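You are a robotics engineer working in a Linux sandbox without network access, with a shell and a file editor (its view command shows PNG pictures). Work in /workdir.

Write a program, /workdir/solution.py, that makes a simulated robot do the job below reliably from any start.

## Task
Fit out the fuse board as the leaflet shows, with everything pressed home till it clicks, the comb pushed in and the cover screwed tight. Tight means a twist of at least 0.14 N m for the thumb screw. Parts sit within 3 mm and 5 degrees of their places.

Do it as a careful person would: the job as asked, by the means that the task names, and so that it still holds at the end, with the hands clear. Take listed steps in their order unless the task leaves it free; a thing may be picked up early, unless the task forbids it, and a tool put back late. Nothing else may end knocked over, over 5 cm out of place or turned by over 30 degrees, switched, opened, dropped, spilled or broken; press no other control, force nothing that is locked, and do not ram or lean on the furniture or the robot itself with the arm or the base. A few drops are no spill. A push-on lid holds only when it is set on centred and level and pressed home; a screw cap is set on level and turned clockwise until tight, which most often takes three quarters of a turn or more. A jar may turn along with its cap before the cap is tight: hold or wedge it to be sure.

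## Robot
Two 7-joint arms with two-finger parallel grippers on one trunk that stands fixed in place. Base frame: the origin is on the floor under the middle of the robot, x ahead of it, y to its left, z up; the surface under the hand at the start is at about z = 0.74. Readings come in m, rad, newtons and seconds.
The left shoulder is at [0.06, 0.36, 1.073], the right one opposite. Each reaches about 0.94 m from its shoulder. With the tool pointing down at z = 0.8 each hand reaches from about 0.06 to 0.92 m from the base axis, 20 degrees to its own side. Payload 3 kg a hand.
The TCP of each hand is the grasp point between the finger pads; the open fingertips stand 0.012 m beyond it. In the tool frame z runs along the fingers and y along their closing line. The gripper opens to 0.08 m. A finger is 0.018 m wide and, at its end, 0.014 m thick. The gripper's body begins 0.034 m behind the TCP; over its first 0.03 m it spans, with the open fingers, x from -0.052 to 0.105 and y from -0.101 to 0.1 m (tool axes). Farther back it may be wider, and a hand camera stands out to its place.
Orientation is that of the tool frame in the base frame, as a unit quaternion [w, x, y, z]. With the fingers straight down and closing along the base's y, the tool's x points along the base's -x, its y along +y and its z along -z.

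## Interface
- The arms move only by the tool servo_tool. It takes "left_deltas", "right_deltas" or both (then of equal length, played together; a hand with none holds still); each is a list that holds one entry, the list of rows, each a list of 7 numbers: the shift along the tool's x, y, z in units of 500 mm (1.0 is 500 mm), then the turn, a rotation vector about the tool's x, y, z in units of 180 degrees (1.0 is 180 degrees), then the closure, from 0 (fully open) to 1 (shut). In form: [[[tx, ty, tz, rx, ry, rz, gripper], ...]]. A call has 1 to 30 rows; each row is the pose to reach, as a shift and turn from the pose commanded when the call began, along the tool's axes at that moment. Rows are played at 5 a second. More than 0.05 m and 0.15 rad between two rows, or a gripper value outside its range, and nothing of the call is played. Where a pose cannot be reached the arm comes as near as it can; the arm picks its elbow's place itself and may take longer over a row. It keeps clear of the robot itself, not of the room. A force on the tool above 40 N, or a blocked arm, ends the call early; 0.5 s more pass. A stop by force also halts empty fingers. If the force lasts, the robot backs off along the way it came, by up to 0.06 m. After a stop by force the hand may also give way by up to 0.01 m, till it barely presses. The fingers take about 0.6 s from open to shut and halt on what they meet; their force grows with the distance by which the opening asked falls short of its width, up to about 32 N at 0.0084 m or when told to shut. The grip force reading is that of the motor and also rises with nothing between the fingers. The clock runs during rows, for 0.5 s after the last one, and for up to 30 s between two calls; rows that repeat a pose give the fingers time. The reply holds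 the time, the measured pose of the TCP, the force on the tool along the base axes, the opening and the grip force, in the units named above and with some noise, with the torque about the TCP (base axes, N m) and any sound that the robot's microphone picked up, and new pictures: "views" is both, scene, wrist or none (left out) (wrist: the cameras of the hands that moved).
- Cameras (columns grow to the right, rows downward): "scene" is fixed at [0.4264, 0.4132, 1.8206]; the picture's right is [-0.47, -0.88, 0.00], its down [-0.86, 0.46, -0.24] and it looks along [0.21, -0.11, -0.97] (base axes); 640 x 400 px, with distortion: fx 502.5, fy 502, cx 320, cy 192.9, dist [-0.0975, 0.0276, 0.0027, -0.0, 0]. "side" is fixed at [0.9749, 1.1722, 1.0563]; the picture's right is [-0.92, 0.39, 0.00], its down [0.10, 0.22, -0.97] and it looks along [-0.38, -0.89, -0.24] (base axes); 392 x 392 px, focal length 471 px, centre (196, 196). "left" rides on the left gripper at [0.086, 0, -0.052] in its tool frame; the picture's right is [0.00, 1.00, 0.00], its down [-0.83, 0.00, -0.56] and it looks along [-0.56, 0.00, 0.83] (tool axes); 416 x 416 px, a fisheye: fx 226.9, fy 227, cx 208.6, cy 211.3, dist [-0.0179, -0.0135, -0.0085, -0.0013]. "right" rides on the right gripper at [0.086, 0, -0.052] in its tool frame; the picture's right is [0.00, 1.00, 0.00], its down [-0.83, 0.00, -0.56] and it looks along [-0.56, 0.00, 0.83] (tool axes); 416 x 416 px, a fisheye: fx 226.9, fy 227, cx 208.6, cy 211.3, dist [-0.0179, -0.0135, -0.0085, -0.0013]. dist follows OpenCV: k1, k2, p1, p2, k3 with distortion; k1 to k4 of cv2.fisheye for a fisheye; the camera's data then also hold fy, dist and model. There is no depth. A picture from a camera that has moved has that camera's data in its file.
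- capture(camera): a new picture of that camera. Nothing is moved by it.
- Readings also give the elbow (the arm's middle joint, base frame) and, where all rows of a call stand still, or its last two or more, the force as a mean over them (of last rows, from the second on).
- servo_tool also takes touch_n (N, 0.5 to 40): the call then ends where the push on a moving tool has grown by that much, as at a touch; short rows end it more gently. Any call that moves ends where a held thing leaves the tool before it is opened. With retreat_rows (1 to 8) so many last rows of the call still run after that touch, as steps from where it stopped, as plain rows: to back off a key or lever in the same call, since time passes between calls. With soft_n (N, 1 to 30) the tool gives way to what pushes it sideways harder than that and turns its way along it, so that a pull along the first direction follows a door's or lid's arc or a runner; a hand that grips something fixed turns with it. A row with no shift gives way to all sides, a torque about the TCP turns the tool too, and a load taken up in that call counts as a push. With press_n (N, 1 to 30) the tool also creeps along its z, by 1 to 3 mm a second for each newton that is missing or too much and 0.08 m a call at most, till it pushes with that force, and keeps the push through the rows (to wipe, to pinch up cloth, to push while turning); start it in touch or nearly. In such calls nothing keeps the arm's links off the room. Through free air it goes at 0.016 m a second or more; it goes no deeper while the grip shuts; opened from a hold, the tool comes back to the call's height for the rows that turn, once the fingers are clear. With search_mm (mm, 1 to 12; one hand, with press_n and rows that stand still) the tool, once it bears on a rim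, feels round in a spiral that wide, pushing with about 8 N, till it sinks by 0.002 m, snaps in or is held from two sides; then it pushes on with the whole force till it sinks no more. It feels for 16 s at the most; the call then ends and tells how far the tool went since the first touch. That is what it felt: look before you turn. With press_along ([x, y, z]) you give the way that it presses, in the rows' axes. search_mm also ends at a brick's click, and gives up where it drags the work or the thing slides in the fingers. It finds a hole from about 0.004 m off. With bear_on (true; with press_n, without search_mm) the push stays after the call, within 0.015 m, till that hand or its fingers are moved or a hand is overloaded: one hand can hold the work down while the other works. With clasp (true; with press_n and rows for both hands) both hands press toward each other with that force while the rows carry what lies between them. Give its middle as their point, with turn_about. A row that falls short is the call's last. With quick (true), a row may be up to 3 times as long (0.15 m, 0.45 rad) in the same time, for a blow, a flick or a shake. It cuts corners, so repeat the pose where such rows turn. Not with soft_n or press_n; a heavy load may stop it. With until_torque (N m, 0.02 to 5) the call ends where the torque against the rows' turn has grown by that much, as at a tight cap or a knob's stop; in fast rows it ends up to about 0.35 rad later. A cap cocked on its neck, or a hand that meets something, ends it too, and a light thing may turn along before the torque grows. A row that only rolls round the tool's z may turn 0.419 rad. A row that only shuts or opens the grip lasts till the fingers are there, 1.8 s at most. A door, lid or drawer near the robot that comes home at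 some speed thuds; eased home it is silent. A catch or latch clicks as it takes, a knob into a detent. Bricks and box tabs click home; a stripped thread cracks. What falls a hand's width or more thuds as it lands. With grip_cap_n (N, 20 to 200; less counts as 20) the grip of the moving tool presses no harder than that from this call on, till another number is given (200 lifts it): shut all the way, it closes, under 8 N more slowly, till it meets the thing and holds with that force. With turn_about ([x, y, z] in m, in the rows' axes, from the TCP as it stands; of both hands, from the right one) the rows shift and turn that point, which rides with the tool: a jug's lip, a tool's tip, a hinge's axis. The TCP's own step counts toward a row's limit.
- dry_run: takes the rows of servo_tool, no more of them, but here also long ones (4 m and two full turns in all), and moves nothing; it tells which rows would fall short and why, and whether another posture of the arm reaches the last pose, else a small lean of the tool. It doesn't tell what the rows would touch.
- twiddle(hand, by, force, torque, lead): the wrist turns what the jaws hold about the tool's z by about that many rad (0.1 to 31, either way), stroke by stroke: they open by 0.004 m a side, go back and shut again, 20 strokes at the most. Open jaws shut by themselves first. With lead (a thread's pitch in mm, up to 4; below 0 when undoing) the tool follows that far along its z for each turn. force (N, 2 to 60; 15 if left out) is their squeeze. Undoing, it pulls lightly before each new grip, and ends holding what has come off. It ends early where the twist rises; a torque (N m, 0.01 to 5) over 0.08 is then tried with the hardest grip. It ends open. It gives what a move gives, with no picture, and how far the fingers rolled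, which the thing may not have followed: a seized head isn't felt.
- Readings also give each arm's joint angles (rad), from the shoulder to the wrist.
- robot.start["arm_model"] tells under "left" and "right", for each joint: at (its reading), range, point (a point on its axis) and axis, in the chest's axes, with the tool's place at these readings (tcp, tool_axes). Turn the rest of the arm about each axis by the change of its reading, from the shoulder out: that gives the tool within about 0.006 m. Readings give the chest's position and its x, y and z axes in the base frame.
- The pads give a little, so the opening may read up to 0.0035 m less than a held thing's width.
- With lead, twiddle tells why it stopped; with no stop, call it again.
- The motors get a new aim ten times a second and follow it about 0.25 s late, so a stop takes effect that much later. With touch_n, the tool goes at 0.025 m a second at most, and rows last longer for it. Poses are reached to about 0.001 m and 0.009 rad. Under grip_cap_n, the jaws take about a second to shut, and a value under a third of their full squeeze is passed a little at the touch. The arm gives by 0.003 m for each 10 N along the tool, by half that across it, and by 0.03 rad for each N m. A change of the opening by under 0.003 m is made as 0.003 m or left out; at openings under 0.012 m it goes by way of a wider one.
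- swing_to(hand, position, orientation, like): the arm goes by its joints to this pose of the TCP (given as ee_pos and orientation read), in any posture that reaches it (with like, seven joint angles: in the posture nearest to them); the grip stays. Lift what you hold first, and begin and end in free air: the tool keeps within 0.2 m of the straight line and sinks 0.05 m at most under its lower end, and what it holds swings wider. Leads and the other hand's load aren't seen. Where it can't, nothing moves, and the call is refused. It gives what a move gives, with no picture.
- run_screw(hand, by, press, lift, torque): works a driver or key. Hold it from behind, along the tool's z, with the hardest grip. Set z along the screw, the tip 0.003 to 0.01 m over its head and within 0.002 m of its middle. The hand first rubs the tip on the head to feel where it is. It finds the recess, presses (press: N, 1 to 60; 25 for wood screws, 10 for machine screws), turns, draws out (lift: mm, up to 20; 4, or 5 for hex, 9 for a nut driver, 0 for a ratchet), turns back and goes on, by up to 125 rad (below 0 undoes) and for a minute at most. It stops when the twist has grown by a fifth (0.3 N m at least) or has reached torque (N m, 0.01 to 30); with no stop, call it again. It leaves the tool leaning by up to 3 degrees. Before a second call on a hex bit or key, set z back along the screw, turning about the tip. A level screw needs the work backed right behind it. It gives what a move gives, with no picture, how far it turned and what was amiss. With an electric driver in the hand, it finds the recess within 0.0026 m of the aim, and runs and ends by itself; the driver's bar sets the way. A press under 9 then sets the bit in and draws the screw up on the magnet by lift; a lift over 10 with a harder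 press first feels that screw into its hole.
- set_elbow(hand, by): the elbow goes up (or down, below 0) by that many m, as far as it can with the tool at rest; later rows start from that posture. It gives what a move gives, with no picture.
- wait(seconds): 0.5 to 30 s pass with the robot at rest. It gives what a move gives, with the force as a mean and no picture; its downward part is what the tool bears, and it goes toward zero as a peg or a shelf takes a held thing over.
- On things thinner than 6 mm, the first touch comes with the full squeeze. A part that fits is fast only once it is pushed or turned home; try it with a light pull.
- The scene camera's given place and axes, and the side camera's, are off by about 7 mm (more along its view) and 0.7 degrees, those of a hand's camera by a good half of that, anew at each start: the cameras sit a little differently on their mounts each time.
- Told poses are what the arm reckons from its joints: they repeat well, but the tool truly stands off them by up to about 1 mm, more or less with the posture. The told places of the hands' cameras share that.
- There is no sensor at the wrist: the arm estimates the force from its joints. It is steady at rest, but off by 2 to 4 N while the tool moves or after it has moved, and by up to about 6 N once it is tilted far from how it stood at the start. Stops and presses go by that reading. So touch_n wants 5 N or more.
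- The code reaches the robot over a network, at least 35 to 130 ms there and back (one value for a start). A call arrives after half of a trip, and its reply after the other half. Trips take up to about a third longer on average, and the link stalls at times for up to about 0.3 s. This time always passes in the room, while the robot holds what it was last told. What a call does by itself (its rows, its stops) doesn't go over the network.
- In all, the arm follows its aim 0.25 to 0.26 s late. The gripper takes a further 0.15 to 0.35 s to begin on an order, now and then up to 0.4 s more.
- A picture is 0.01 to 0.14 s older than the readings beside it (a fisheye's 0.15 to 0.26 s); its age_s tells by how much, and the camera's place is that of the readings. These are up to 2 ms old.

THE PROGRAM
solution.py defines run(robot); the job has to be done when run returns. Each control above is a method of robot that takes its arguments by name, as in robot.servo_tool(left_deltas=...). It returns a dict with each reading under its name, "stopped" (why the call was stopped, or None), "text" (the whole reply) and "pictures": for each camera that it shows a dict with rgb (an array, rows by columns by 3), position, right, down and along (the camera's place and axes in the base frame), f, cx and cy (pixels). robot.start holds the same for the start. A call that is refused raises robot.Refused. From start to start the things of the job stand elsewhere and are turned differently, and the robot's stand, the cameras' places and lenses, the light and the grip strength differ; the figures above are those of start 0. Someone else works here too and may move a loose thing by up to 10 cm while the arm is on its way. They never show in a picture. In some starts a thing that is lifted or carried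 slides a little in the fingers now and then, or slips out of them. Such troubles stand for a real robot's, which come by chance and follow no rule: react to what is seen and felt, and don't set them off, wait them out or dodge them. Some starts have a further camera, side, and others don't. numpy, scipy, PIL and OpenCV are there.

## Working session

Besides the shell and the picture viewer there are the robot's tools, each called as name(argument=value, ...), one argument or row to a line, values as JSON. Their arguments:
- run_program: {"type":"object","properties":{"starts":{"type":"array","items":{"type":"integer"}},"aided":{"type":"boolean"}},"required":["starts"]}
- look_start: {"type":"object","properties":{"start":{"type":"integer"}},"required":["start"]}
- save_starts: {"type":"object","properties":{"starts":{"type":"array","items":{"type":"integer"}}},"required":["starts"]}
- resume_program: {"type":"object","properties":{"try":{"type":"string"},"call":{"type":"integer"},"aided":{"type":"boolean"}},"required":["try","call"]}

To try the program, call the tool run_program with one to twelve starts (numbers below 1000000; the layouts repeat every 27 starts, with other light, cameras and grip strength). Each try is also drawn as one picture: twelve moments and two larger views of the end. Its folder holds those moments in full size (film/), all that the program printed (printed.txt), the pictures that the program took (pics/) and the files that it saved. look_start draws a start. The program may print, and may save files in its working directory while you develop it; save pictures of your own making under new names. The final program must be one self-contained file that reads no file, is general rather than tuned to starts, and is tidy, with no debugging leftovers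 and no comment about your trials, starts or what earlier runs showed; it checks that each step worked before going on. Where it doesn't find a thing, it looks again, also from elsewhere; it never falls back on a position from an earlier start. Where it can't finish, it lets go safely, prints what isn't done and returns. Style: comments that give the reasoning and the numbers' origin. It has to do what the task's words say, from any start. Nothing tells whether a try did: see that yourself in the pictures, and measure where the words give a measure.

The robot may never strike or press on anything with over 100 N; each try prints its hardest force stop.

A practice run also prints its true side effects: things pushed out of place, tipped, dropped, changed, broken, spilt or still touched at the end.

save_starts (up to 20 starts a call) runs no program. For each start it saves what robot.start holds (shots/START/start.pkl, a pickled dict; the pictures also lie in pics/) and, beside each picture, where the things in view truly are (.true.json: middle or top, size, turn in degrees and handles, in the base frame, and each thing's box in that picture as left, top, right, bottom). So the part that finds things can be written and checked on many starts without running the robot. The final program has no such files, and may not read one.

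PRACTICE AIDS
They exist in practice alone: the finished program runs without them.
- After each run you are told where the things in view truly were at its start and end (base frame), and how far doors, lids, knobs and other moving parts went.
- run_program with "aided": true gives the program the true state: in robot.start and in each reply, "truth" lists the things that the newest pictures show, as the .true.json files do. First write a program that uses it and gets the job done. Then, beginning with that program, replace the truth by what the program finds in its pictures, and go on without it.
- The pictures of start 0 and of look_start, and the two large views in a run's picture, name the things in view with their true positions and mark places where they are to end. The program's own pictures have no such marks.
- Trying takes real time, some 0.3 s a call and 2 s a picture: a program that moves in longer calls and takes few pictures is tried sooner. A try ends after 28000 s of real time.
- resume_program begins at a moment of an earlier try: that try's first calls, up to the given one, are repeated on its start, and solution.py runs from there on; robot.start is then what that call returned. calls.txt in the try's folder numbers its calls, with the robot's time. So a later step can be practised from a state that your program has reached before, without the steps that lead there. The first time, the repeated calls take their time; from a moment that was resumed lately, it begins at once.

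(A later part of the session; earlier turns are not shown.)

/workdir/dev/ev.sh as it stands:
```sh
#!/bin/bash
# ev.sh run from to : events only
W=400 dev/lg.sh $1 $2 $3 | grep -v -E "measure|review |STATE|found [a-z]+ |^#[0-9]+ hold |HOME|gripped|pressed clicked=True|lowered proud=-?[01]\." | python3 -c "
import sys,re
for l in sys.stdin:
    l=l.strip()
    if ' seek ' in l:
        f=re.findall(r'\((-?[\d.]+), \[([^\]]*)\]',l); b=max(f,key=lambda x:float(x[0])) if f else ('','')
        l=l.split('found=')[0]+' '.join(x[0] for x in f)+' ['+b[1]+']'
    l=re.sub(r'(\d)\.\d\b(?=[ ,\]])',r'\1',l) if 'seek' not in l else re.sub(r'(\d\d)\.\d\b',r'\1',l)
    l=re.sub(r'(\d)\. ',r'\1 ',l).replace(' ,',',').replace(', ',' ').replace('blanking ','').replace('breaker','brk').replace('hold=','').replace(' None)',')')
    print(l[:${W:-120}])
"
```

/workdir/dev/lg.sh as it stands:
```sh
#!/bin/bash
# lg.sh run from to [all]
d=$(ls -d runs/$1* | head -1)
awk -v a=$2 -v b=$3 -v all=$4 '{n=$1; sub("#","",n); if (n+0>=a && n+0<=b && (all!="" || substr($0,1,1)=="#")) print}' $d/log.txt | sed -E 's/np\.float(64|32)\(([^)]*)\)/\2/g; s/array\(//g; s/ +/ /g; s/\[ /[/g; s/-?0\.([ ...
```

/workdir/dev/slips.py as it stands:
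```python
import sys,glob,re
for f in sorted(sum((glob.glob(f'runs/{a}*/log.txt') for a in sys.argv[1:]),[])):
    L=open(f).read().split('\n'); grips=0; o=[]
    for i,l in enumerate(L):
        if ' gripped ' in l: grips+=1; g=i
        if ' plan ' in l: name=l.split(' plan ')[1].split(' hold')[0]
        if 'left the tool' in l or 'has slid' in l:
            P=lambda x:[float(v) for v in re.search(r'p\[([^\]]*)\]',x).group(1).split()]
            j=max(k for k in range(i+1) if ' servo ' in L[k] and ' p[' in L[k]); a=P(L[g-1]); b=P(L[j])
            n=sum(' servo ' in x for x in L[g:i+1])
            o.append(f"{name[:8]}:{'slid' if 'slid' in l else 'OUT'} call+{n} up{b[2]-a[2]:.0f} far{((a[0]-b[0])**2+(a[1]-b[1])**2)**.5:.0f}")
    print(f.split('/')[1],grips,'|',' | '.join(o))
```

```bash
cd /workdir; for s in 6 7; do echo "== $s"; dev/ev.sh 027_start$s 0 9999 | cut -c1-130; done
```

```text
== 6
#0 GROUP [0 1 2 3 4 5]
#19 survey merits=[1.11 1.41]
#36 plan neutral bar (2 [0 0 18 180 0 0 ]) 26 0)
#44 DROP neutral bar share=1 box=[-52 65 94]
#45 !! dropped on purpose
#52 seek neutral bar 1.56 1.56 1.56 [791 257 756 -100 -8.8 0.6]
#52 plan neutral bar (10 [13 -10 11 -89 -3 3]) 36 0)
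#60 loan (3 [-34 0 7 127 0 127]) 26)
#67 take back (2 [0 0 16. 180 0 0]) 26)
#70 lent m1.38 [3 -0 -6 -0 -0 0 ]
#70 take back (2 [0 0 16. 180 0 0]) 26)
#74 lent m1.13 [0 -0 -2 -0 0 0 ]
#76 lent m1.34 [0 -0 -0 -1 0 0 ]
#78 lent m1.42 [-0 -0 2 -1 0 0 ]
#91 lowered proud=4 entry=[0 -0 2 11 0 0 ] at=[0 0 6 10 0 -0]
#94 felt proud=0.61 at=[-1 -1 2 10 -0 -0]
#99 confirm neutral bar offset=[0 0 1 0 0 -0]
#100 touch tool=[-0 0 -2 0 0 0]
#102 fingertips proud=1.98
#104 plan earth bar (3 [0 0 18 0 -170 0 ]) 26 0)
#112 DROP earth bar share=0 box=[388 -178 95]
#113 !! dropped on purpose
#120 seek earth bar 1.22 1.27 1.28 1.28 [294 159 741 -1.5 -0.9 63]
#120 plan earth bar (3 [0 0 21 177 0 31]) 26 0)
#135 lowered proud=2.07 entry=[0 0 2 6 0 0 ] at=[-0 0 2 5 0 -0]
#140 confirm earth bar offset=[0 0 1 0 0 -0]
#141 touch tool=[-0 0 -2 -0 -0 -0]
#143 fingertips proud=1.48
#145 plan left entry plate (2 [0 0 28 127 -127 0 ]) 78 0)
#153 DROP left entry plate share=1 box=[-50 93 94]
#154 !! dropped on purpose
#161 seek left entry plate 1.49 1.41 1.41 1.41 1.41 [791 206 745 -40 102 -102]
#161 plan left entry plate (2 [0 -2 32 -122 -122 -10]) 78 0)
#178 confirm left entry plate offset=[0 -0 0 0 0 -0]
#179 touch tool=[-0 0 0 0 -0 0 ]
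#181 fingertips proud=-0.74
#183 plan right entry plate None
#183 !! right entry plate is out of the hand's reach where it seems to be
#190 seek right entry plate 1.37 1.26 1.28 1.26 1.26 1.26 1.26 [791 205 745 85 34 34]
#190 plan right entry plate None
#190 drag right entry plate tool=[782 173 765 41 155 -7] step=[-28 -28 0 ]
#201 seek right entry plate 1.35 1.27 1.28 1.27 1.27 1.27 1.27 [765 180 745 85 32 32]
#201 plan right entry plate (9 [0 9 12 61 61 -73]) 78 0)
#208 loan (5 [-19 0 26 176 0 35]) 25)
#209 DROP right entry plate share=0.88 box=[270 23 167]
#210 !! dropped on purpose
#218 seek right entry plate 1.44 1.35 1.35 1.34 1.34 [537 80 745 86 -27 -27]
#218 plan main switch (4 [0 0 65 180 0 0 ]) 59 0)
#226 DROP main switch share=0 box=[274 79 95]
#227 !! dropped on purpose
#237 seek main switch 1.27 1.36 [533 23 752 -47 -26 -113]
#237 plan main switch (7 [18 0 65 0 -154 0 ]) 59 0)
#249 set down main switch at=[451 -80 739 0 0 44]
#251 plan red brk 9 (4 [0 0 65 0 180 0 ]) 59 0)
#264 set down red brk 9 at=[621 428 739 -0 0 45]
#266 plan right entry plate (12 [0 9 20 76 -76 64]) 78 0)
#273 loan (4 [0 0 -6 68 0 -166]) 25)
#288 !! right entry plate could not be taken back and has been set down
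#292 !! END ['right entry plate'] real 690 setbacks 7
== 7
#0 GROUP [0 1 2 3 4 5]
#19 survey merits=[1.36 1.34]
#36 plan blue brk 6 (4 [0 0 65 0 -180 0 ]) 59 0)
#48 set down blue brk 6 at=[405 -28 739 -0 -0 45 ]
#50 plan neutral bar (1 [14 0 18 0 -180 0 ]) 26 0)
#59 !! part has slipped out of the fingers
#66 seek neutral bar 1.71 1.64 1.64 [429 287 746 -55 87 -87]
#66 plan neutral bar (9 [0 -7 11 0 -127 -127]) 30 0)
#74 loan (2 [34 0 7 100 0 -149]) 26)
#75 DROP neutral bar share=0 box=[181 -195 100]
#76 !! dropped on purpose
#84 seek neutral bar 1.69 1.62 1.62 [429 287 746 -54 88 -88]
#84 plan neutral bar (9 [0 -7 11 0 -127 -127]) 36 0)
#92 loan (2 [34 0 7 100 0 -149]) 26)
#99 take back (1 [0 0 18 180 0 0 ]) 26)
#103 lent m0.99 [-0 -0 -1 0 0 -0]
#105 lent m1.29 [-0 -0 -1 0 0 0 ]
#107 lent m1.37 [-0 -0 -0 0 0 0 ]
#125 plan earth bar (5 [34 0 16 180 0 0 ]) 26 0)
#134 DROP earth bar share=0.76 box=[154 56 103]
#135 !! dropped on purpose
#142 seek earth bar 1.44 1.39 1.39 [620 135 746 86 -30 -30]
#142 plan earth bar None
#142 drag earth bar tool=[590 144 766 145 -84 25] step=[-28 28 0 ]
#153 seek earth bar 1.57 1.54 1.54 1.54 [593 164 746 -37 -104 104]
#153 plan earth bar None
#153 drag earth bar tool=[560 178 764 155 90 0 ] step=[-28 28 0 ]
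#164 seek earth bar 1.49 1.48 1.48 1.48 [566 191 746 -37 -104 104]
#164 plan earth bar None
#164 drag earth bar tool=[558 180 764 -90 155 0 ] step=[-20 0 0]
#175 seek earth bar 1.63 1.59 1.59 1.59 [547 191 746 86 -30 -30]
#175 plan earth bar None
#175 drag earth bar tool=[509 193 764 0 180 0 ] step=[-18 -7 0 ]
#186 seek earth bar 1.59 1.53 1.53 1.53 [530 185 746 -36 -105 105]
#186 plan earth bar (11 [-32 -10 11 -90 0 0 ]) 36 0)
#193 loan (2 [24 1 11 -57 -85 85]) 36)
#200 take back (1 [0 0 18 0 170 0 ]) 26)
#204 lent m1.27 [-0 -0 1 0 -0 -0]
#206 lent m1.36 [-0 -0 1 0 -0 -0]
#208 lent m1.35 [-0 -0 0 0 -0 -0]
#226 plan left entry plate (2 [0 0 28 -127 127 0 ]) 78 0)
#235 DROP left entry plate share=0 box=[-59 -136 94]
#236 !! dropped on purpose
#243 seek left entry plate 1.74 1.67 1.67 1.67 1.67 [650 403 740 0.0 -0.0 45]
#243 plan left entry plate (2 [0 0 28 127 127 0 ]) 78 0)
#260 confirm left entry plate offset=[0 -0 0 0 0 0]
#261 touch tool=[0 0 0 0 -0 0]
#263 fingertips proud=-1.01
#265 plan right entry plate (2 [0 0 28 127 -127 0 ]) 78 0)
#273 DROP right entry plate share=0.38 box=[-22 -76 95]
#274 !! dropped on purpose
#281 seek right entry plate 1.49 1.49 1.49 1.49 1.49 [613 307 779 45 -147 50]
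#281 plan right entry plate (6 [0 -9 -1 -24 -24 -87]) 78 0)
#295 lowered proud=17 entry=[0 0 33 0 180 0 ] at=[-0 -0 50 0 179 0]
#298 felt proud=-12 at=[-3 -0 21 -0 -179 0]
#302 !! right entry plate is not where it was
#309 seek right entry plate 1.38 1.48 1.39 1.39 1.39 1.39 [722 163 768 63 -167 -1.2]
#309 plan right entry plate None
#309 drag right entry plate tool=[722 158 781 -85 -148 -7] step=[0 20 0]
#319 seek right entry plate 1.3 1.24 1.24 1.24 1.24 1.24 [727 175 740 0.0 0.0 -137]
#319 plan right entry plate None
#319 drag right entry plate tool=[720 161 778 85 148 -7] step=[7 18 0 ]
#329 seek right entry plate 1.28 1.35 1.28 1.35 1.35 1.35 1.35 [735 191 742 0.0 -0.6 -137]
#329 plan right entry plate None
#329 drag right entry plate tool=[737 190 780 -173 46 0 ] step=[-14 -14 0 ]
#340 seek right entry plate 1.31 1.27 1.29 1.27 1.27 1.28 1.28 [723 178 740 0.0 -0.0 42]
#340 plan right entry plate None
#340 drag right entry plate tool=[714 168 777 90 155 0 ] step=[14 14 0 ]
#350 seek right entry plate 1.23 1.25 1.31 1.32 1.32 1.32 1.32 [734 189 742 -1.1 0.7 -137]
#350 plan right entry plate None
#350 drag right entry plate tool=[727 179 780 46 173 0 ] step=[14 14 0 ]
#355 !! END ['right entry plate'] real 835 setbacks 6
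```

```bash
cd /workdir; python -c "import mujoco" 2>&1; python dev/slips.py 023 024 027 | cut -c1-150; ls /tmp/found*.pkl; cat dev/map.py | head -30; W=140 dev/lg.sh 027_start23 0 9999 | grep -n -B3 -A3 "box is not" | head -30
```

```text
023_start14 0 | 
023_start19 26 | 
023_start21 27 | red brea:slid call+4 up95 far161 | main swi:OUT call+2 up96 far307 | grey bre:OUT call+2 up96 far365
023_start5 28 | 
023_start6 16 | cover:slid call+2 up92 far312
023_start9 11 | neutral :slid call+3 up96 far386 | neutral :slid call+3 up95 far256 | neutral :slid call+5 up93 far1 | neutral :OUT call+1 up95 far1 |
024_start10 25 | earth ba:slid call+2 up96 far382 | grey bre:OUT call+1 up96 far1 | blanking:slid call+3 up97 far12 | blanking:slid call+4 up86 far13
024_start12 8 | 
024_start14 0 | 
024_start15 10 | red brea:slid call+4 up95 far156 | residual:OUT call+2 up94 far271
024_start18 0 | 
024_start20 1 | 
024_start21 4 | neutral :OUT call+3 up96 far303 | neutral :slid call+3 up87 far387 | neutral :slid call+3 up134 far16
024_start22 14 | 
024_start23 8 | 
024_start6 9 | blue bre:OUT call+3 up73 far2
024_start7 6 | 
024_start9 26 | residual:OUT call+1 up83 far1 | red brea:OUT call+2 up95 far131
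027_start12 2 | 
027_start21 4 | earth ba:OUT call+4 up81 far377
027_start23 15 | neutral :slid call+7 up-70 far361
027_start6 14 | 
027_start7 14 | neutral :OUT call+1 up95 far1
027_start9 6 | neutral :OUT call+1 up68 far1 | grey bre:OUT call+1 up68 far1 | grey bre:OUT call+2 up95 far67
/tmp/found0.pkl
/tmp/found1.pkl
/tmp/found11.pkl
/tmp/found13.pkl
/tmp/found16.pkl
/tmp/found17.pkl
/tmp/found2.pkl
/tmp/found21.pkl
/tmp/found3.pkl
/tmp/found4.pkl
/tmp/found5.pkl
/tmp/found8.pkl
exec(open('dev/off.py').read())
def chart(job,marks=()):
    b=job.bench; R=Relief(job.solids(),0.5*MM)
    xs=np.arange(0.1,1.2,0.0025); ys=np.arange(-0.5,0.95,0.0025)
    P=np.stack(np.meshgrid(xs,ys,indexing='ij'),-1).reshape(-1,2); P=np.c_[P,np.full(len(P),BENCH)]
    h=R.at(P).reshape(len(xs),-1); ij=np.clip(np.rint((P[:,:2]-b.low)/b.STEP).astype(int),0,b.SIZE-1)
    room=b.room.reshape(b.SIZE,-1)[ij[:,0],ij[:,1]].reshape(h.shape); m=b.margin(P).reshape(h.shape)
    im=np.full(h.shape+(3,),60,np.uint8); im[m>0]=(60,60,160); im[room>0]=(120,170,200); im[h>0]=np.clip(255-h[h>0,None]*1500,0,255)*(1,0.8,0.6)
    px=lambda p:(int((p[1]+0.5)/0.0025),int((p[0]-0.1)/0.0025))
    for r in (0.35,0.8): cv2.circle(im,px(job.arm.points[0]),int(r/0.0025),(0,255,0),1)
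    cv2.circle(im,px(job.helper.points[0]),int(0.8/0.0025),(255,0,255),1)
    for p in marks: cv2.circle(im,px(p),4,(0,0,255),-1)
    return im[::-1,::-1].copy()
if __name__=='__main__':
    ims=[]
    for f in sys.argv[1:]:
        job,V,st=job_from(glob.glob(f'runs/{f}')[0]); p=job.parts[7]
        ims.append(chart(job,free_spots(job,p,p.middle())))
    cv2.imwrite('/tmp/a.png',np.hstack(ims))
103-#187 gripped left opening=63.1 width=64.0 force=[0.6 -0.7 1.4]
104-#194 hold left entry plate m1.78 e0.75 drift=2.26 [0.8 0 -1.5 0 -1.9 0 ]
105-#194 measure box m0.0 e0.0 [0 0 0 0 0 0]
106:#194 !! box is not where it was
107-#198 hold left entry plate m1.79 e0.77 drift=2.53 [0.4 -0.1 -1.3 -0.1 -2.1 0 ]
108-#201 hold left entry plate m1.23 e0.79 drift=2.41 [0.3 0 -1.1 -0.2 -2.2 0.1]
109-#204 hold left entry plate m1.77 e0.8 drift=2.25 [-1.1 0.2 0.2 0.1 -2.6 -0.1]
--
113-#204 review comb m1.32
114-#207 hold left entry plate m1.76 e0.71 drift=1.56 [1.3 0 -1.4 0 -1.7 0.1]
115-#207 measure box m0.0 e0.0 [0 0 0 0 0 0]
116:#207 !! box is not where it was
117-#211 hold left entry plate m1.82 e0.79 drift=2.08 [0.3 -0.1 -1. -0.1 -2. 0 ]
118-#214 hold left entry plate m1.24 e0.74 drift=1.56 [1.3 0.2 -1.3 -0.1 -1.9 0 ]
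119-#217 hold left entry plate m1.87 e0.84 drift=0.84 [-1.5 0.2 0.6 0 1.7 -0.1]
```

```bash
cd /workdir; python - <<'E'
import cv2,glob,numpy as np
ims=[cv2.imread(glob.glob(f'shots/{s}/pics/*scene.png')[0]) for s in (0,6,7,9,12,21)]
cv2.imwrite('/tmp/v.jpg',np.vstack([np.hstack(ims[i:i+2]) for i in (0,2,4)]))
E
```

```text
(no output)
```

View /tmp/v.jpg

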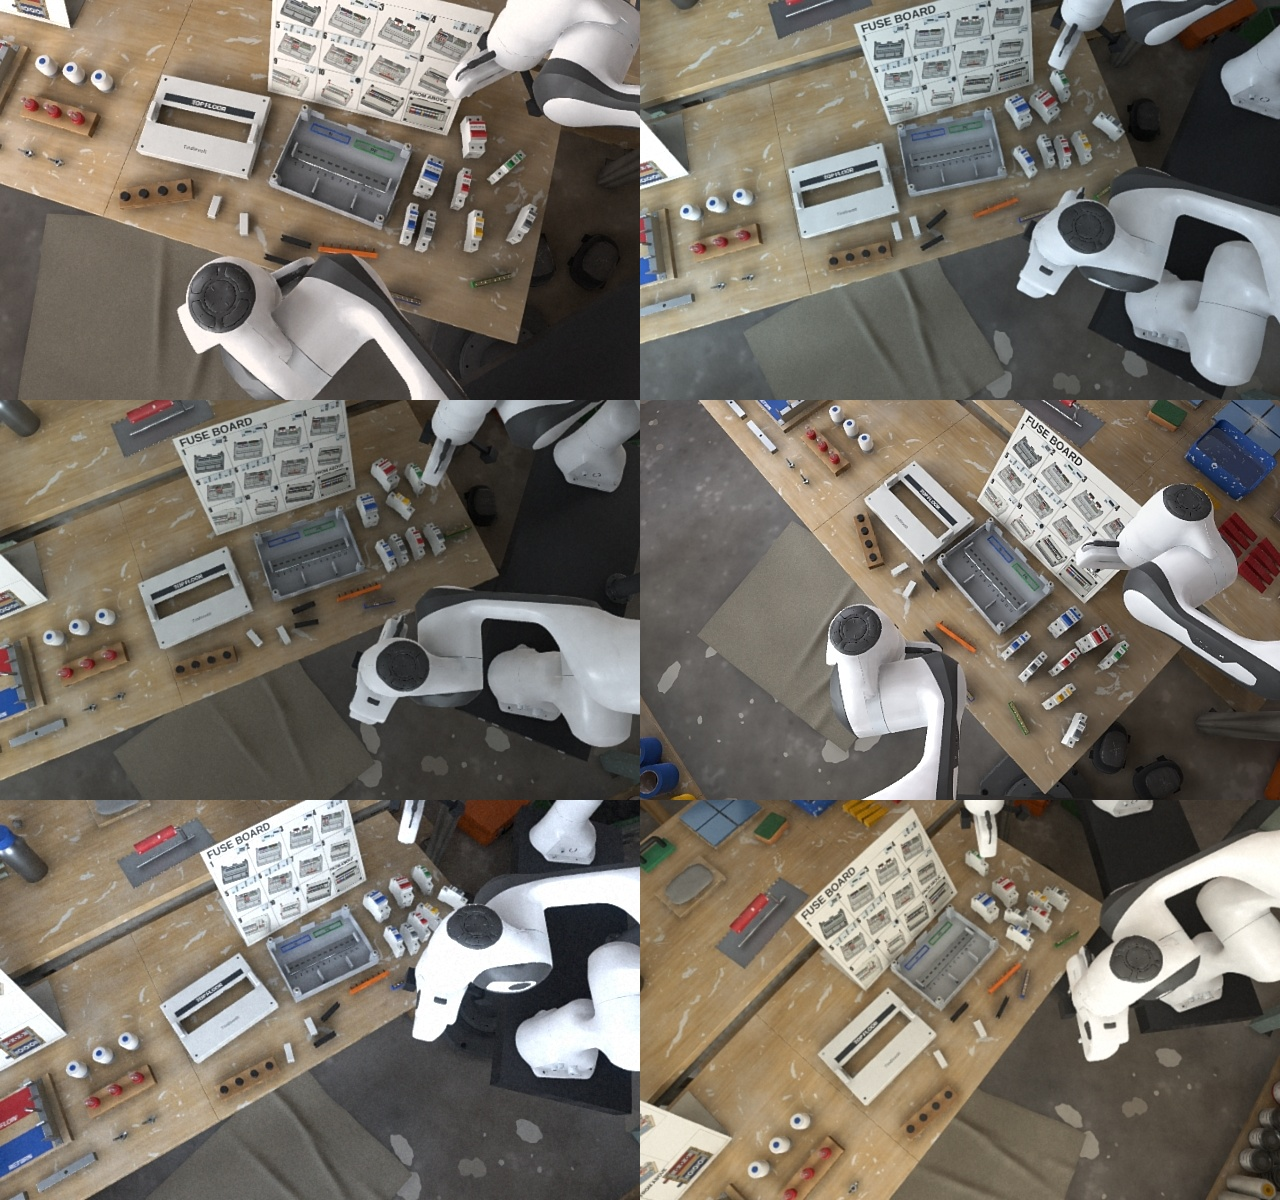

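```bash
cd /workdir; cat src/50_search.py; ls runs/027_start23/fit_019*; cat /tmp/ed.py
```

```text
# --------------------------------------------------------------------------------------
# Finding things. A pose is good when it explains pixels that the known things do not.
# --------------------------------------------------------------------------------------

EDGE = len(PAINTS)  # an edge in the picture is treated like one more paint
FACES = [spin(), spin(x=np.pi), spin(x=np.pi / 2), spin(x=-np.pi / 2), spin(y=np.pi / 2), spin(y=-np.pi / 2)]


def slants(count=90):
    """Turns that bring evenly spread sides of a thing to the top (a Fibonacci spiral)."""
    return [spin(y=np.arccos(1 - 2 * (k + 0.5) / count)) @ spin(z=2.39996 * k) for k in range(count)]


def look_alikes(shape):
    """The quarter and half turns about its middle after which a shape fills about the same room."""
    size, middle = shape.high - shape.low, shift(*shape.middle)
    turns = [face @ spin(z=k * np.pi / 2) for face in FACES for k in range(4)]
    return [middle @ turn @ inverse(middle) for turn in turns
            if np.linalg.norm(abs(turn[:3, :3]) @ size - size) < 0.3 * np.linalg.norm(size)]


def balance(camera, views):
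    """Sets the camera's gains so that the bench's wood, the warmest third of the room, looks usual."""
    rgb = np.concatenate([v.smooth[v.sight()[::2, ::2].ravel() > 1][::3] for v in views])
    colour = tint(rgb)
    lit = colour[:, 2] > np.percentile(colour[:, 2], 25)
    warm = lit & (colour[:, 0] > np.percentile(colour[lit, 0], 65))
    for _ in range(4):
        warm = (abs(colour - np.median(colour[warm], 0)) < (0.08, 0.04, 0.5)).all(1)
    # From high up the hand shades the bench less, and the wood looks a tenth brighter.
    camera.gain = 1.1 * RGB[PAINT["wood"]] / np.median(rgb[warm], 0)


class Layer:
    """One view on the coarse grid, with what the known things should look like in it."""

    def __init__(self, view):
        self.view, self.pose = view, view.pose
        self.eye = self.pose[:3, 3]
        self.rays = view.camera.grid_rays @ self.pose[:3, :3].T
        self.match = view.match()
        self.edges = view.edginess()
        self.sight = view.sight()[::2, ::2].ravel()
        self.depth = (self.eye[2] - BENCH + 4 * MM) / np.maximum(-self.rays[:, 2], 1e-3)
        self.explained = self.match[PAINT["wood"]].copy()

    def explain(self, shape, T):
        depth, paint, _ = cast([(shape, T)], self.eye, self.rays)
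        near = np.flatnonzero(depth < self.depth)
        self.depth[near], self.explained[near] = depth[near], self.match[paint[near], near]
        # The thing's own edges are no sign of another thing.
        index, distance = self.lookup(apply(T, shape.points))
        known = np.zeros((self.view.camera.coarse,) * 2, np.uint8)
        known.flat[index[distance < self.depth[index] + 6 * MM]] = 1
        self.edges = self.edges * (1 - 0.8 * cv2.dilate(known, np.ones((3, 3))).ravel())

    def lookup(self, points):
        """The coarse pixel of each point, and its distance: endless where it is out of sight."""
        camera = self.view.camera
        local = apply(inverse(self.pose).astype(np.float32), points)
        pixels = np.clip(camera.pixels(local) / 2 + 0.5, 0, camera.coarse - 1).astype(np.int32)
        index = pixels[..., 1] * camera.coarse + pixels[..., 0]
        distance = np.sqrt(np.einsum("...k,...k", local, local))
        return index, np.where(distance < self.sight[index], distance, np.inf)

    def news(self, paint):
        """How much better this paint explains each pixel than the known things do."""
        return self.edges if paint == EDGE else self.match[paint] - 0.7 * self.explained


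class Bench:
    """A map of the bench top around the box: where the pictures show wood at its height."""

    STEP, SIZE = 10 * MM, 120

    def __init__(self, search, box):
        size = self.SIZE, self.SIZE
        self.low = box[:2, 3] - self.STEP * self.SIZE / 2
        cells = np.indices(size).reshape(2, -1).T * self.STEP + self.low
        self.points = np.c_[cells, np.full(len(cells), BENCH)]
        wood, bright_wood, seen = np.zeros((3, len(cells)))
        for layer in search.layers:
            index, distance = layer.lookup(self.points)
            shows = distance < np.minimum(layer.depth[index], 0.8)
            # Parts of the floor have the wood's hue, but only half its brightness.
            bright = (tint(layer.view.smooth[index] * layer.view.camera.gain)[:, 2] - 4.2) / 0.3
            wood += shows * layer.match[PAINT["wood"], index]
            bright_wood += shows * layer.match[PAINT["wood"], index] * bright.clip(0, 1)
            seen += shows
        wood, bright_wood, seen = (a.reshape(size) for a in (wood, bright_wood, seen))
        slopes = np.stack(np.gradient(bright_wood / (seen + 1e-9)), -1) * ndimage.binary_erosion(seen)[..., None]

        def edge(bearing):
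            """The line across this bearing where the wood ends most clearly: for how many cells, and how far off."""
            outward = spin(z=bearing * DEG)[:2, 0]
            lines = np.rint((cells - box[:2, 3]) @ outward / self.STEP).astype(int).clip(0)
            drops = np.convolve(np.bincount(lines, -slopes.reshape(-1, 2) @ outward), (0.5, 1, 0.5), "same")
            drops[:15] = 0  # nearer than the box's corners
            return (drops.max(), drops.argmax() * self.STEP) if drops.max() > 15 else (0, 1)

        # The top is a rectangle; a side that shows no edge runs on out of reach.
        edges = np.array([edge(bearing) for bearing in range(360)]).reshape(4, 90, 2)
        yaw = edges[..., 0].sum(0).argmax()
        ahead, behind = edges[:, yaw, 1].reshape(2, 2)
        self.frame = shift(*box[:3, 3]) @ spin(z=yaw * DEG) @ shift(*(ahead - behind) / 2)
        self.halves = (ahead + behind) / 2
        # What the known things hide is bare once they are gone. Closing takes out splashes of paint.
        bare = ndimage.binary_closing(wood >= 0.55 * seen, iterations=2)
        self.room = np.minimum(ndimage.distance_transform_edt(bare).ravel() * self.STEP, self.margin(self.points))

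    def margin(self, points):
        """How far inside the bench's edge each point is."""
        offsets = (points[..., :2] - self.frame[:2, 3]) @ self.frame[:2, :2]
        return (self.halves - abs(offsets)).min(-1)


class Search:
    """Looks for things in a set of pictures, given the (shape, pose) of those already known."""

    def __init__(self, views, known=()):
        self.layers = [Layer(view) for view in views]
        self.known = []
        for shape, T in known:
            self.explain(shape, T)

    def explain(self, shape, T):
        self.known.append((shape, T))
        for layer in self.layers:
            layer.explain(shape, T)

    def nearest(self, shape, T, count=5):
        """The layers that show most of this shape from closest by."""
        points = apply(T, shape.skin[0][:30])
        nearness = np.array([np.mean(1 / layer.lookup(points)[1]) for layer in self.layers])
        return [self.layers[i] for i in np.argsort(-nearness)[:count] if nearness[i] > 0.7]

    def shows(self, shape, T):
        """Whether at least two of the pictures have a good part of this shape in plain view."""
        points = apply(T, shape.skin[0][:100])
        lookups = [(layer, *layer.lookup(points)) for layer in self.layers]
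        return sum(np.mean(distance < np.minimum(layer.depth[index], 0.45)) > 0.6
                   for layer, index, distance in lookups) > 1

    def set_region(self, middle, reach, height, step):
        """Lays a grid of voxels over a square of the bench, and notes where each one shows."""
        self.low, self.step = np.array([*(middle[:2] - reach), BENCH]), step
        self.counts = np.ceil(np.array([2 * reach, 2 * reach, height]) / step).astype(int)
        voxels = np.indices(self.counts[::-1], np.float32).reshape(3, -1)[::-1].T * np.float32(step) + np.float32(self.low)
        self.shown = []
        for layer in self.layers:
            # Slice by slice, and in short numbers, to spare the memory.
            index, distance = map(np.concatenate, zip(*map(layer.lookup, np.split(voxels, self.counts[2]))))
            seen = distance < 0.65
            self.shown.append((seen, index[seen].astype(np.uint16), distance[seen].astype(np.float16)))

    def volumes(self, paints):
        """Per paint, the news at each voxel: the mean over the views, near ones counting more."""
        sums = np.zeros((len(paints), self.counts.prod()), np.float32)
        total = np.full(self.counts.prod(), 0.5, np.float32)
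        for layer, (seen, index, distance) in zip(self.layers, self.shown):
            seen, index, distance = np.flatnonzero(seen), index.astype(int), distance.astype(np.float32)
            weight = (distance < np.float32(layer.depth + self.step)[index]) / distance
            total[seen] += weight
            for row, paint in zip(sums, paints):
                row[seen] += weight * layer.news(paint)[index]
        return dict(zip(paints, (sums / total).reshape(-1, *self.counts[::-1])))

    def template(self, shape, slant):
        """(paint, weight of each point, points about the shape's middle) for a slanted shape."""
        points, paints, facing = shape.skin
        shows = facing @ slant[2, :3] > -0.5
        shares = np.bincount(paints[shows]) / shows.sum()
        weights = np.sqrt(shares) * (shares > 0.01)
        groups = [(p, weights[p] / weights.sum(), points[shows & (paints == p)][:int(15 + 50 * shares[p])])
                  for p in np.flatnonzero(weights)]
        # Without air around it, a shape would fit anywhere inside a larger thing of its colour.
        around = shape.points + 2.5 * self.step * unit((shape.points - shape.middle))
        around = around[shape.distances(around).min(0) > self.step]
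        groups += [(shares.argmax(), -0.6, around[::len(around) // 50 + 1]),
                   (EDGE, 0.4, shape.points[::len(shape.points) // 50 + 1])]
        return [(p, w / len(points), (points - shape.middle) @ slant[:3, :3].T) for p, w, points in groups]

    def guesses(self, shape, slants, levels, allowed, count, crowd):
        """The best few poses by the voxels' news, for all turns about the vertical."""
        step, found = self.step, []
        templates = [self.template(shape, slant) for slant in slants]
        volumes = self.volumes(sorted({group[0] for template in templates for group in template}))
        pad = int(np.linalg.norm(shape.high - shape.middle) / step) + 3
        nx, ny, nz = self.counts
        tallest = max(np.ptp(shape.corners @ slant[2, :3]) for slant in slants)
        more = max(0, int(tallest / step) + 4 + levels - nz)
        padded = {p: np.pad(v, ((0, more), (pad, pad), (pad, pad))) for p, v in volumes.items()}
        xs, ys = np.meshgrid(*(self.low[k] + step * np.arange(self.counts[k]) for k in (0, 1)))
        forbidden = np.where(allowed(np.dstack([xs, ys, np.full_like(xs, BENCH)])), 0, -9).astype(np.float32)
        turns = 18 if len(slants) > 10 else int(np.clip(4 * shape.radius / step, 24, 72))
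        for slant, template in zip(slants, templates):
            height = -((shape.corners - shape.middle) @ slant[2, :3]).min()
            for yaw in np.arange(turns) * 2 * np.pi / turns:
                turn = spin(z=yaw)
                score = np.tile(forbidden, (levels, 1, 1))
                for paint, weight, points in template:
                    cells = np.rint((apply(turn, points) + height * UP) / step).astype(int) + (pad, pad, 0)
                    score += weight * sum(padded[paint][z:z + levels, y:y + ny, x:x + nx]
                                          for x, y, z in np.maximum(cells, 0).tolist())
                for _ in range(4):
                    z, y, x = np.unravel_index(score.argmax(), score.shape)
                    middle = self.low + step * np.array([x, y, z]) + height * UP
                    found.append((score[z, y, x], shift(*middle) @ turn @ slant @ shift(*-shape.middle)))
                    score[:, max(y - pad // 2, 0):y + pad // 2 + 1, max(x - pad // 2, 0):x + pad // 2 + 1] = -9
        # No single place may take up all the guesses, and nothing hangs in the air.
        chosen, middles = [], np.zeros((0, 3))
        below = Relief(self.known if levels > 1 else [], step)
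        for score, T in sorted(found, key=lambda f: -f[0]):
            middle = apply(T, shape.middle)
            neighbours = (np.linalg.norm(middles - middle, axis=1) < shape.radius).sum()
            if (len(chosen) < count and score > -4 and neighbours < count / crowd
                    and below.headroom(shape, T[:3, :3], T[None, :3, 3])[0] < 2.5 * step):
                chosen.append(T)
                middles = np.r_[middles, [middle]]
        return chosen

    def colour_gain(self, shape, T):
        """How much of its outline the shape explains anew, and whether its mark fits (0 to 1).

        Small coloured patches tell the parts apart, so they count for more than their area.
        """
        gains, areas = np.zeros((2, len(PAINTS)))
        marked, marks, surroundings = 0.4 * 2, 2, [np.zeros(4)]
        main = np.bincount(shape.skin[1]).argmax()
        for layer in self.nearest(shape, T):
            depth, paint, _ = cast([(shape, T)], layer.eye, layer.rays)
            covered = np.flatnonzero(depth < layer.sight)
            shown = covered[depth[covered] < layer.depth[covered] + 2 * MM]
            match = layer.match[paint[shown], shown]
            weight = depth[shown]
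            areas += np.bincount(paint[covered], depth[covered], len(PAINTS))
            gains += np.bincount(paint[shown], weight * (match - 0.7 * layer.explained[shown]), len(PAINTS))
            # A narrow strip of the mark's colour is blurred into its neighbours, and counts for little.
            inner = cv2.blur(np.float32(paint == shape.mark).reshape(layer.view.camera.coarse, -1), (3, 3)).ravel()[shown] ** 4
            marked, marks = marked + inner @ match, marks + inner.sum()
            outline = (depth < layer.sight).reshape(layer.view.camera.coarse, -1).astype(np.uint8)
            ring = (cv2.dilate(outline, np.ones((7, 7))) > cv2.dilate(outline, np.ones((3, 3)))).ravel()
            ring = np.flatnonzero(ring & (layer.sight > 1))
            surroundings.append(np.maximum(layer.match[main, ring] - layer.explained[ring], 0))
        weights = np.sqrt(areas) + 1e-9
        gain = (gains / weights).sum() / weights.sum() - 0.7 * np.concatenate(surroundings).mean()
        return gain, min(1, marked / marks / 0.4)

    def edge_support(self, shape, T):
        """The share of the shape's visible edges that the pictures show within a pixel."""
        supported, count = 0, 5
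        for layer in self.nearest(shape, T):
            edges = Edges(layer.view, shape, T, self.known)
            if len(edges.points):
                offset, weight, _ = edges.measure(T, 2)
                supported += (weight * np.exp(-offset ** 2)).sum()
                count += len(weight)
        return supported / count

    def refine(self, shape, T, slack, reaches=(6, 4, 3, 2, 1.5)):
        views = [layer.view for layer in self.nearest(shape, T)]
        return fit(shape, T, views, self.known, slack, reaches=reaches)

    def polish(self, shape, T, axes, frame=None):
        """Shifts and turns the shape in ever smaller steps for as long as its colours fit better.

        The axes (0 to 2 shift, 3 to 5 turn) are those of `frame`, as in `fit`.
        """
        best = np.prod(self.colour_gain(shape, T))
        for size in shape.radius * np.array([0.16, 0.08, 0.04, 0.02]):
            for axis, sign in itertools.product(axes * 2, (-1, 1)):
                change = np.eye(6)[axis] * sign * size
                for _ in range(4):
                    pivot = shift(*apply(T, shape.middle)) if frame is None else frame
                    moved = pivot @ pose(change[:3], change[3:] / shape.radius) @ inverse(pivot) @ T
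                    gain = np.prod(self.colour_gain(shape, moved))
                    if gain <= best:
                        break
                    best, T = gain, moved
        return T

    def merit(self, shape, T):
        gain, marked = self.colour_gain(shape, T)
        return (gain + self.edge_support(shape, T)) * marked

    def relocate(self, shape, T):
        """The merit and the pose of a shape that is expected within a few millimetres of T."""
        near = self.refine(shape, T, LYING)
        if self.edge_support(shape, near) < 0.5:
            far = self.refine(shape, T, LYING, (16, 12, 9, 6, 4, 3, 2, 1.5))
            near = max(near, far, key=lambda X: self.edge_support(shape, X))
        return self.merit(shape, near), near

    def find(self, shape, slants, allowed, levels=1):
        """The merit and the pose of the best place for this shape.

        With one level it lies on the bench; with more, it may be anywhere up to that many voxels above.
        """
        guesses = self.guesses(shape, slants, levels, allowed, 40 * min(levels, 3), 4 if levels == 1 else 2)
        guesses.sort(key=lambda T: -np.prod(self.colour_gain(shape, T)))
        slack, axes = (LYING, [0, 1, 5]) if levels == 1 else (LOOSE, [0, 1, 2, 3, 4, 5])

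        def judge(poses):
            fitted = [self.refine(shape, T, slack) for T in poses]
            return [(self.merit(shape, T), T) for T in fitted if allowed(apply(T, shape.middle))]

        count = 4 * min(levels, 3)
        found = [(-1, pose())] + judge(guesses[:count])
        if max(f[0] for f in found) < 1:
            # In doubt, the first guesses get a better fit, and the best one of each other place its chance.
            middles = np.array([apply(T, shape.middle) for T in guesses])
            elsewhere = [T for k, T in enumerate(guesses)
                         if k >= count and np.linalg.norm(middles[:k] - middles[k], axis=1).min() > shape.radius]
            found += judge([self.polish(shape, T, axes) for T in guesses[:2]] + elsewhere[:4])
        return max(found, key=lambda f: f[0])
runs/027_start23/fit_0194_040.jpg
runs/027_start23/fit_0194_041.jpg
runs/027_start23/fit_0198_042.jpg
def sub(p,a,b,n=1):
    s=open(p).read(); assert s.count(a)>=1,(p,a); open(p,'w').write(s.replace(a,b) if n==0 else s.replace(a,b,n))
def between(p,a,b,new):
    s=open(p).read(); i=s.index(a); j=len(s) if b is None else s.index(b,i); open(p,'w').write(s[:i]+new+s[j:])
```

View /workdir/runs/027_start23/fit_0194_041.jpg

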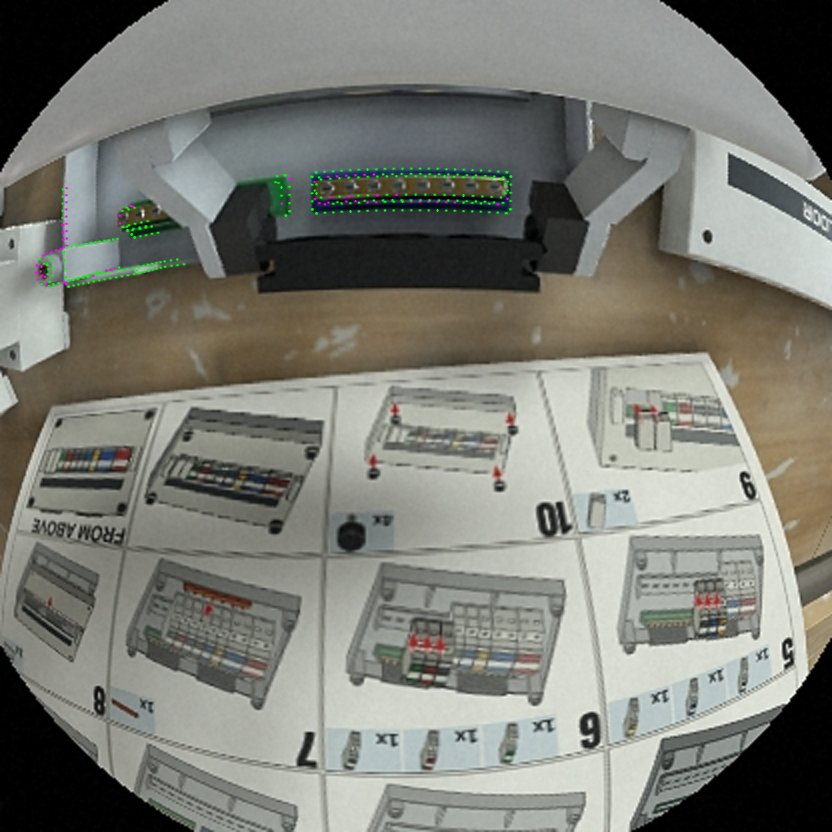

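```bash
cd /workdir; W=150 dev/lg.sh 027_start23 178 194 | grep -v measure
```

```text
#179 review box m1.37
#179 review right entry plate m1.52
#179 review comb m1.31
#179 review blanking plug 11 m1.26
#179 review blanking plug 12 m1.48
#179 seek left entry plate found=[(1.17, [756.4, 259.6, 745.5, 49.1, -94.1, -94.1]), (1.39, [755.6, 259.6, 754.6, -94.2, -48.9, 38.9]), (1.39, [755.6,
#179 plan left entry plate hold=(9.5, [0 , -12. , 4.8, -44.4, 44.4, 81.8]), 78, 0, None)
#187 gripped left opening=63.1 width=64.0 force=[0.6 -0.7 1.4]
#194 hold left entry plate m1.78 e0.75 drift=2.26 [0.8 0 -1.5 0 -1.9 0 ]
#194 !! box is not where it was
```

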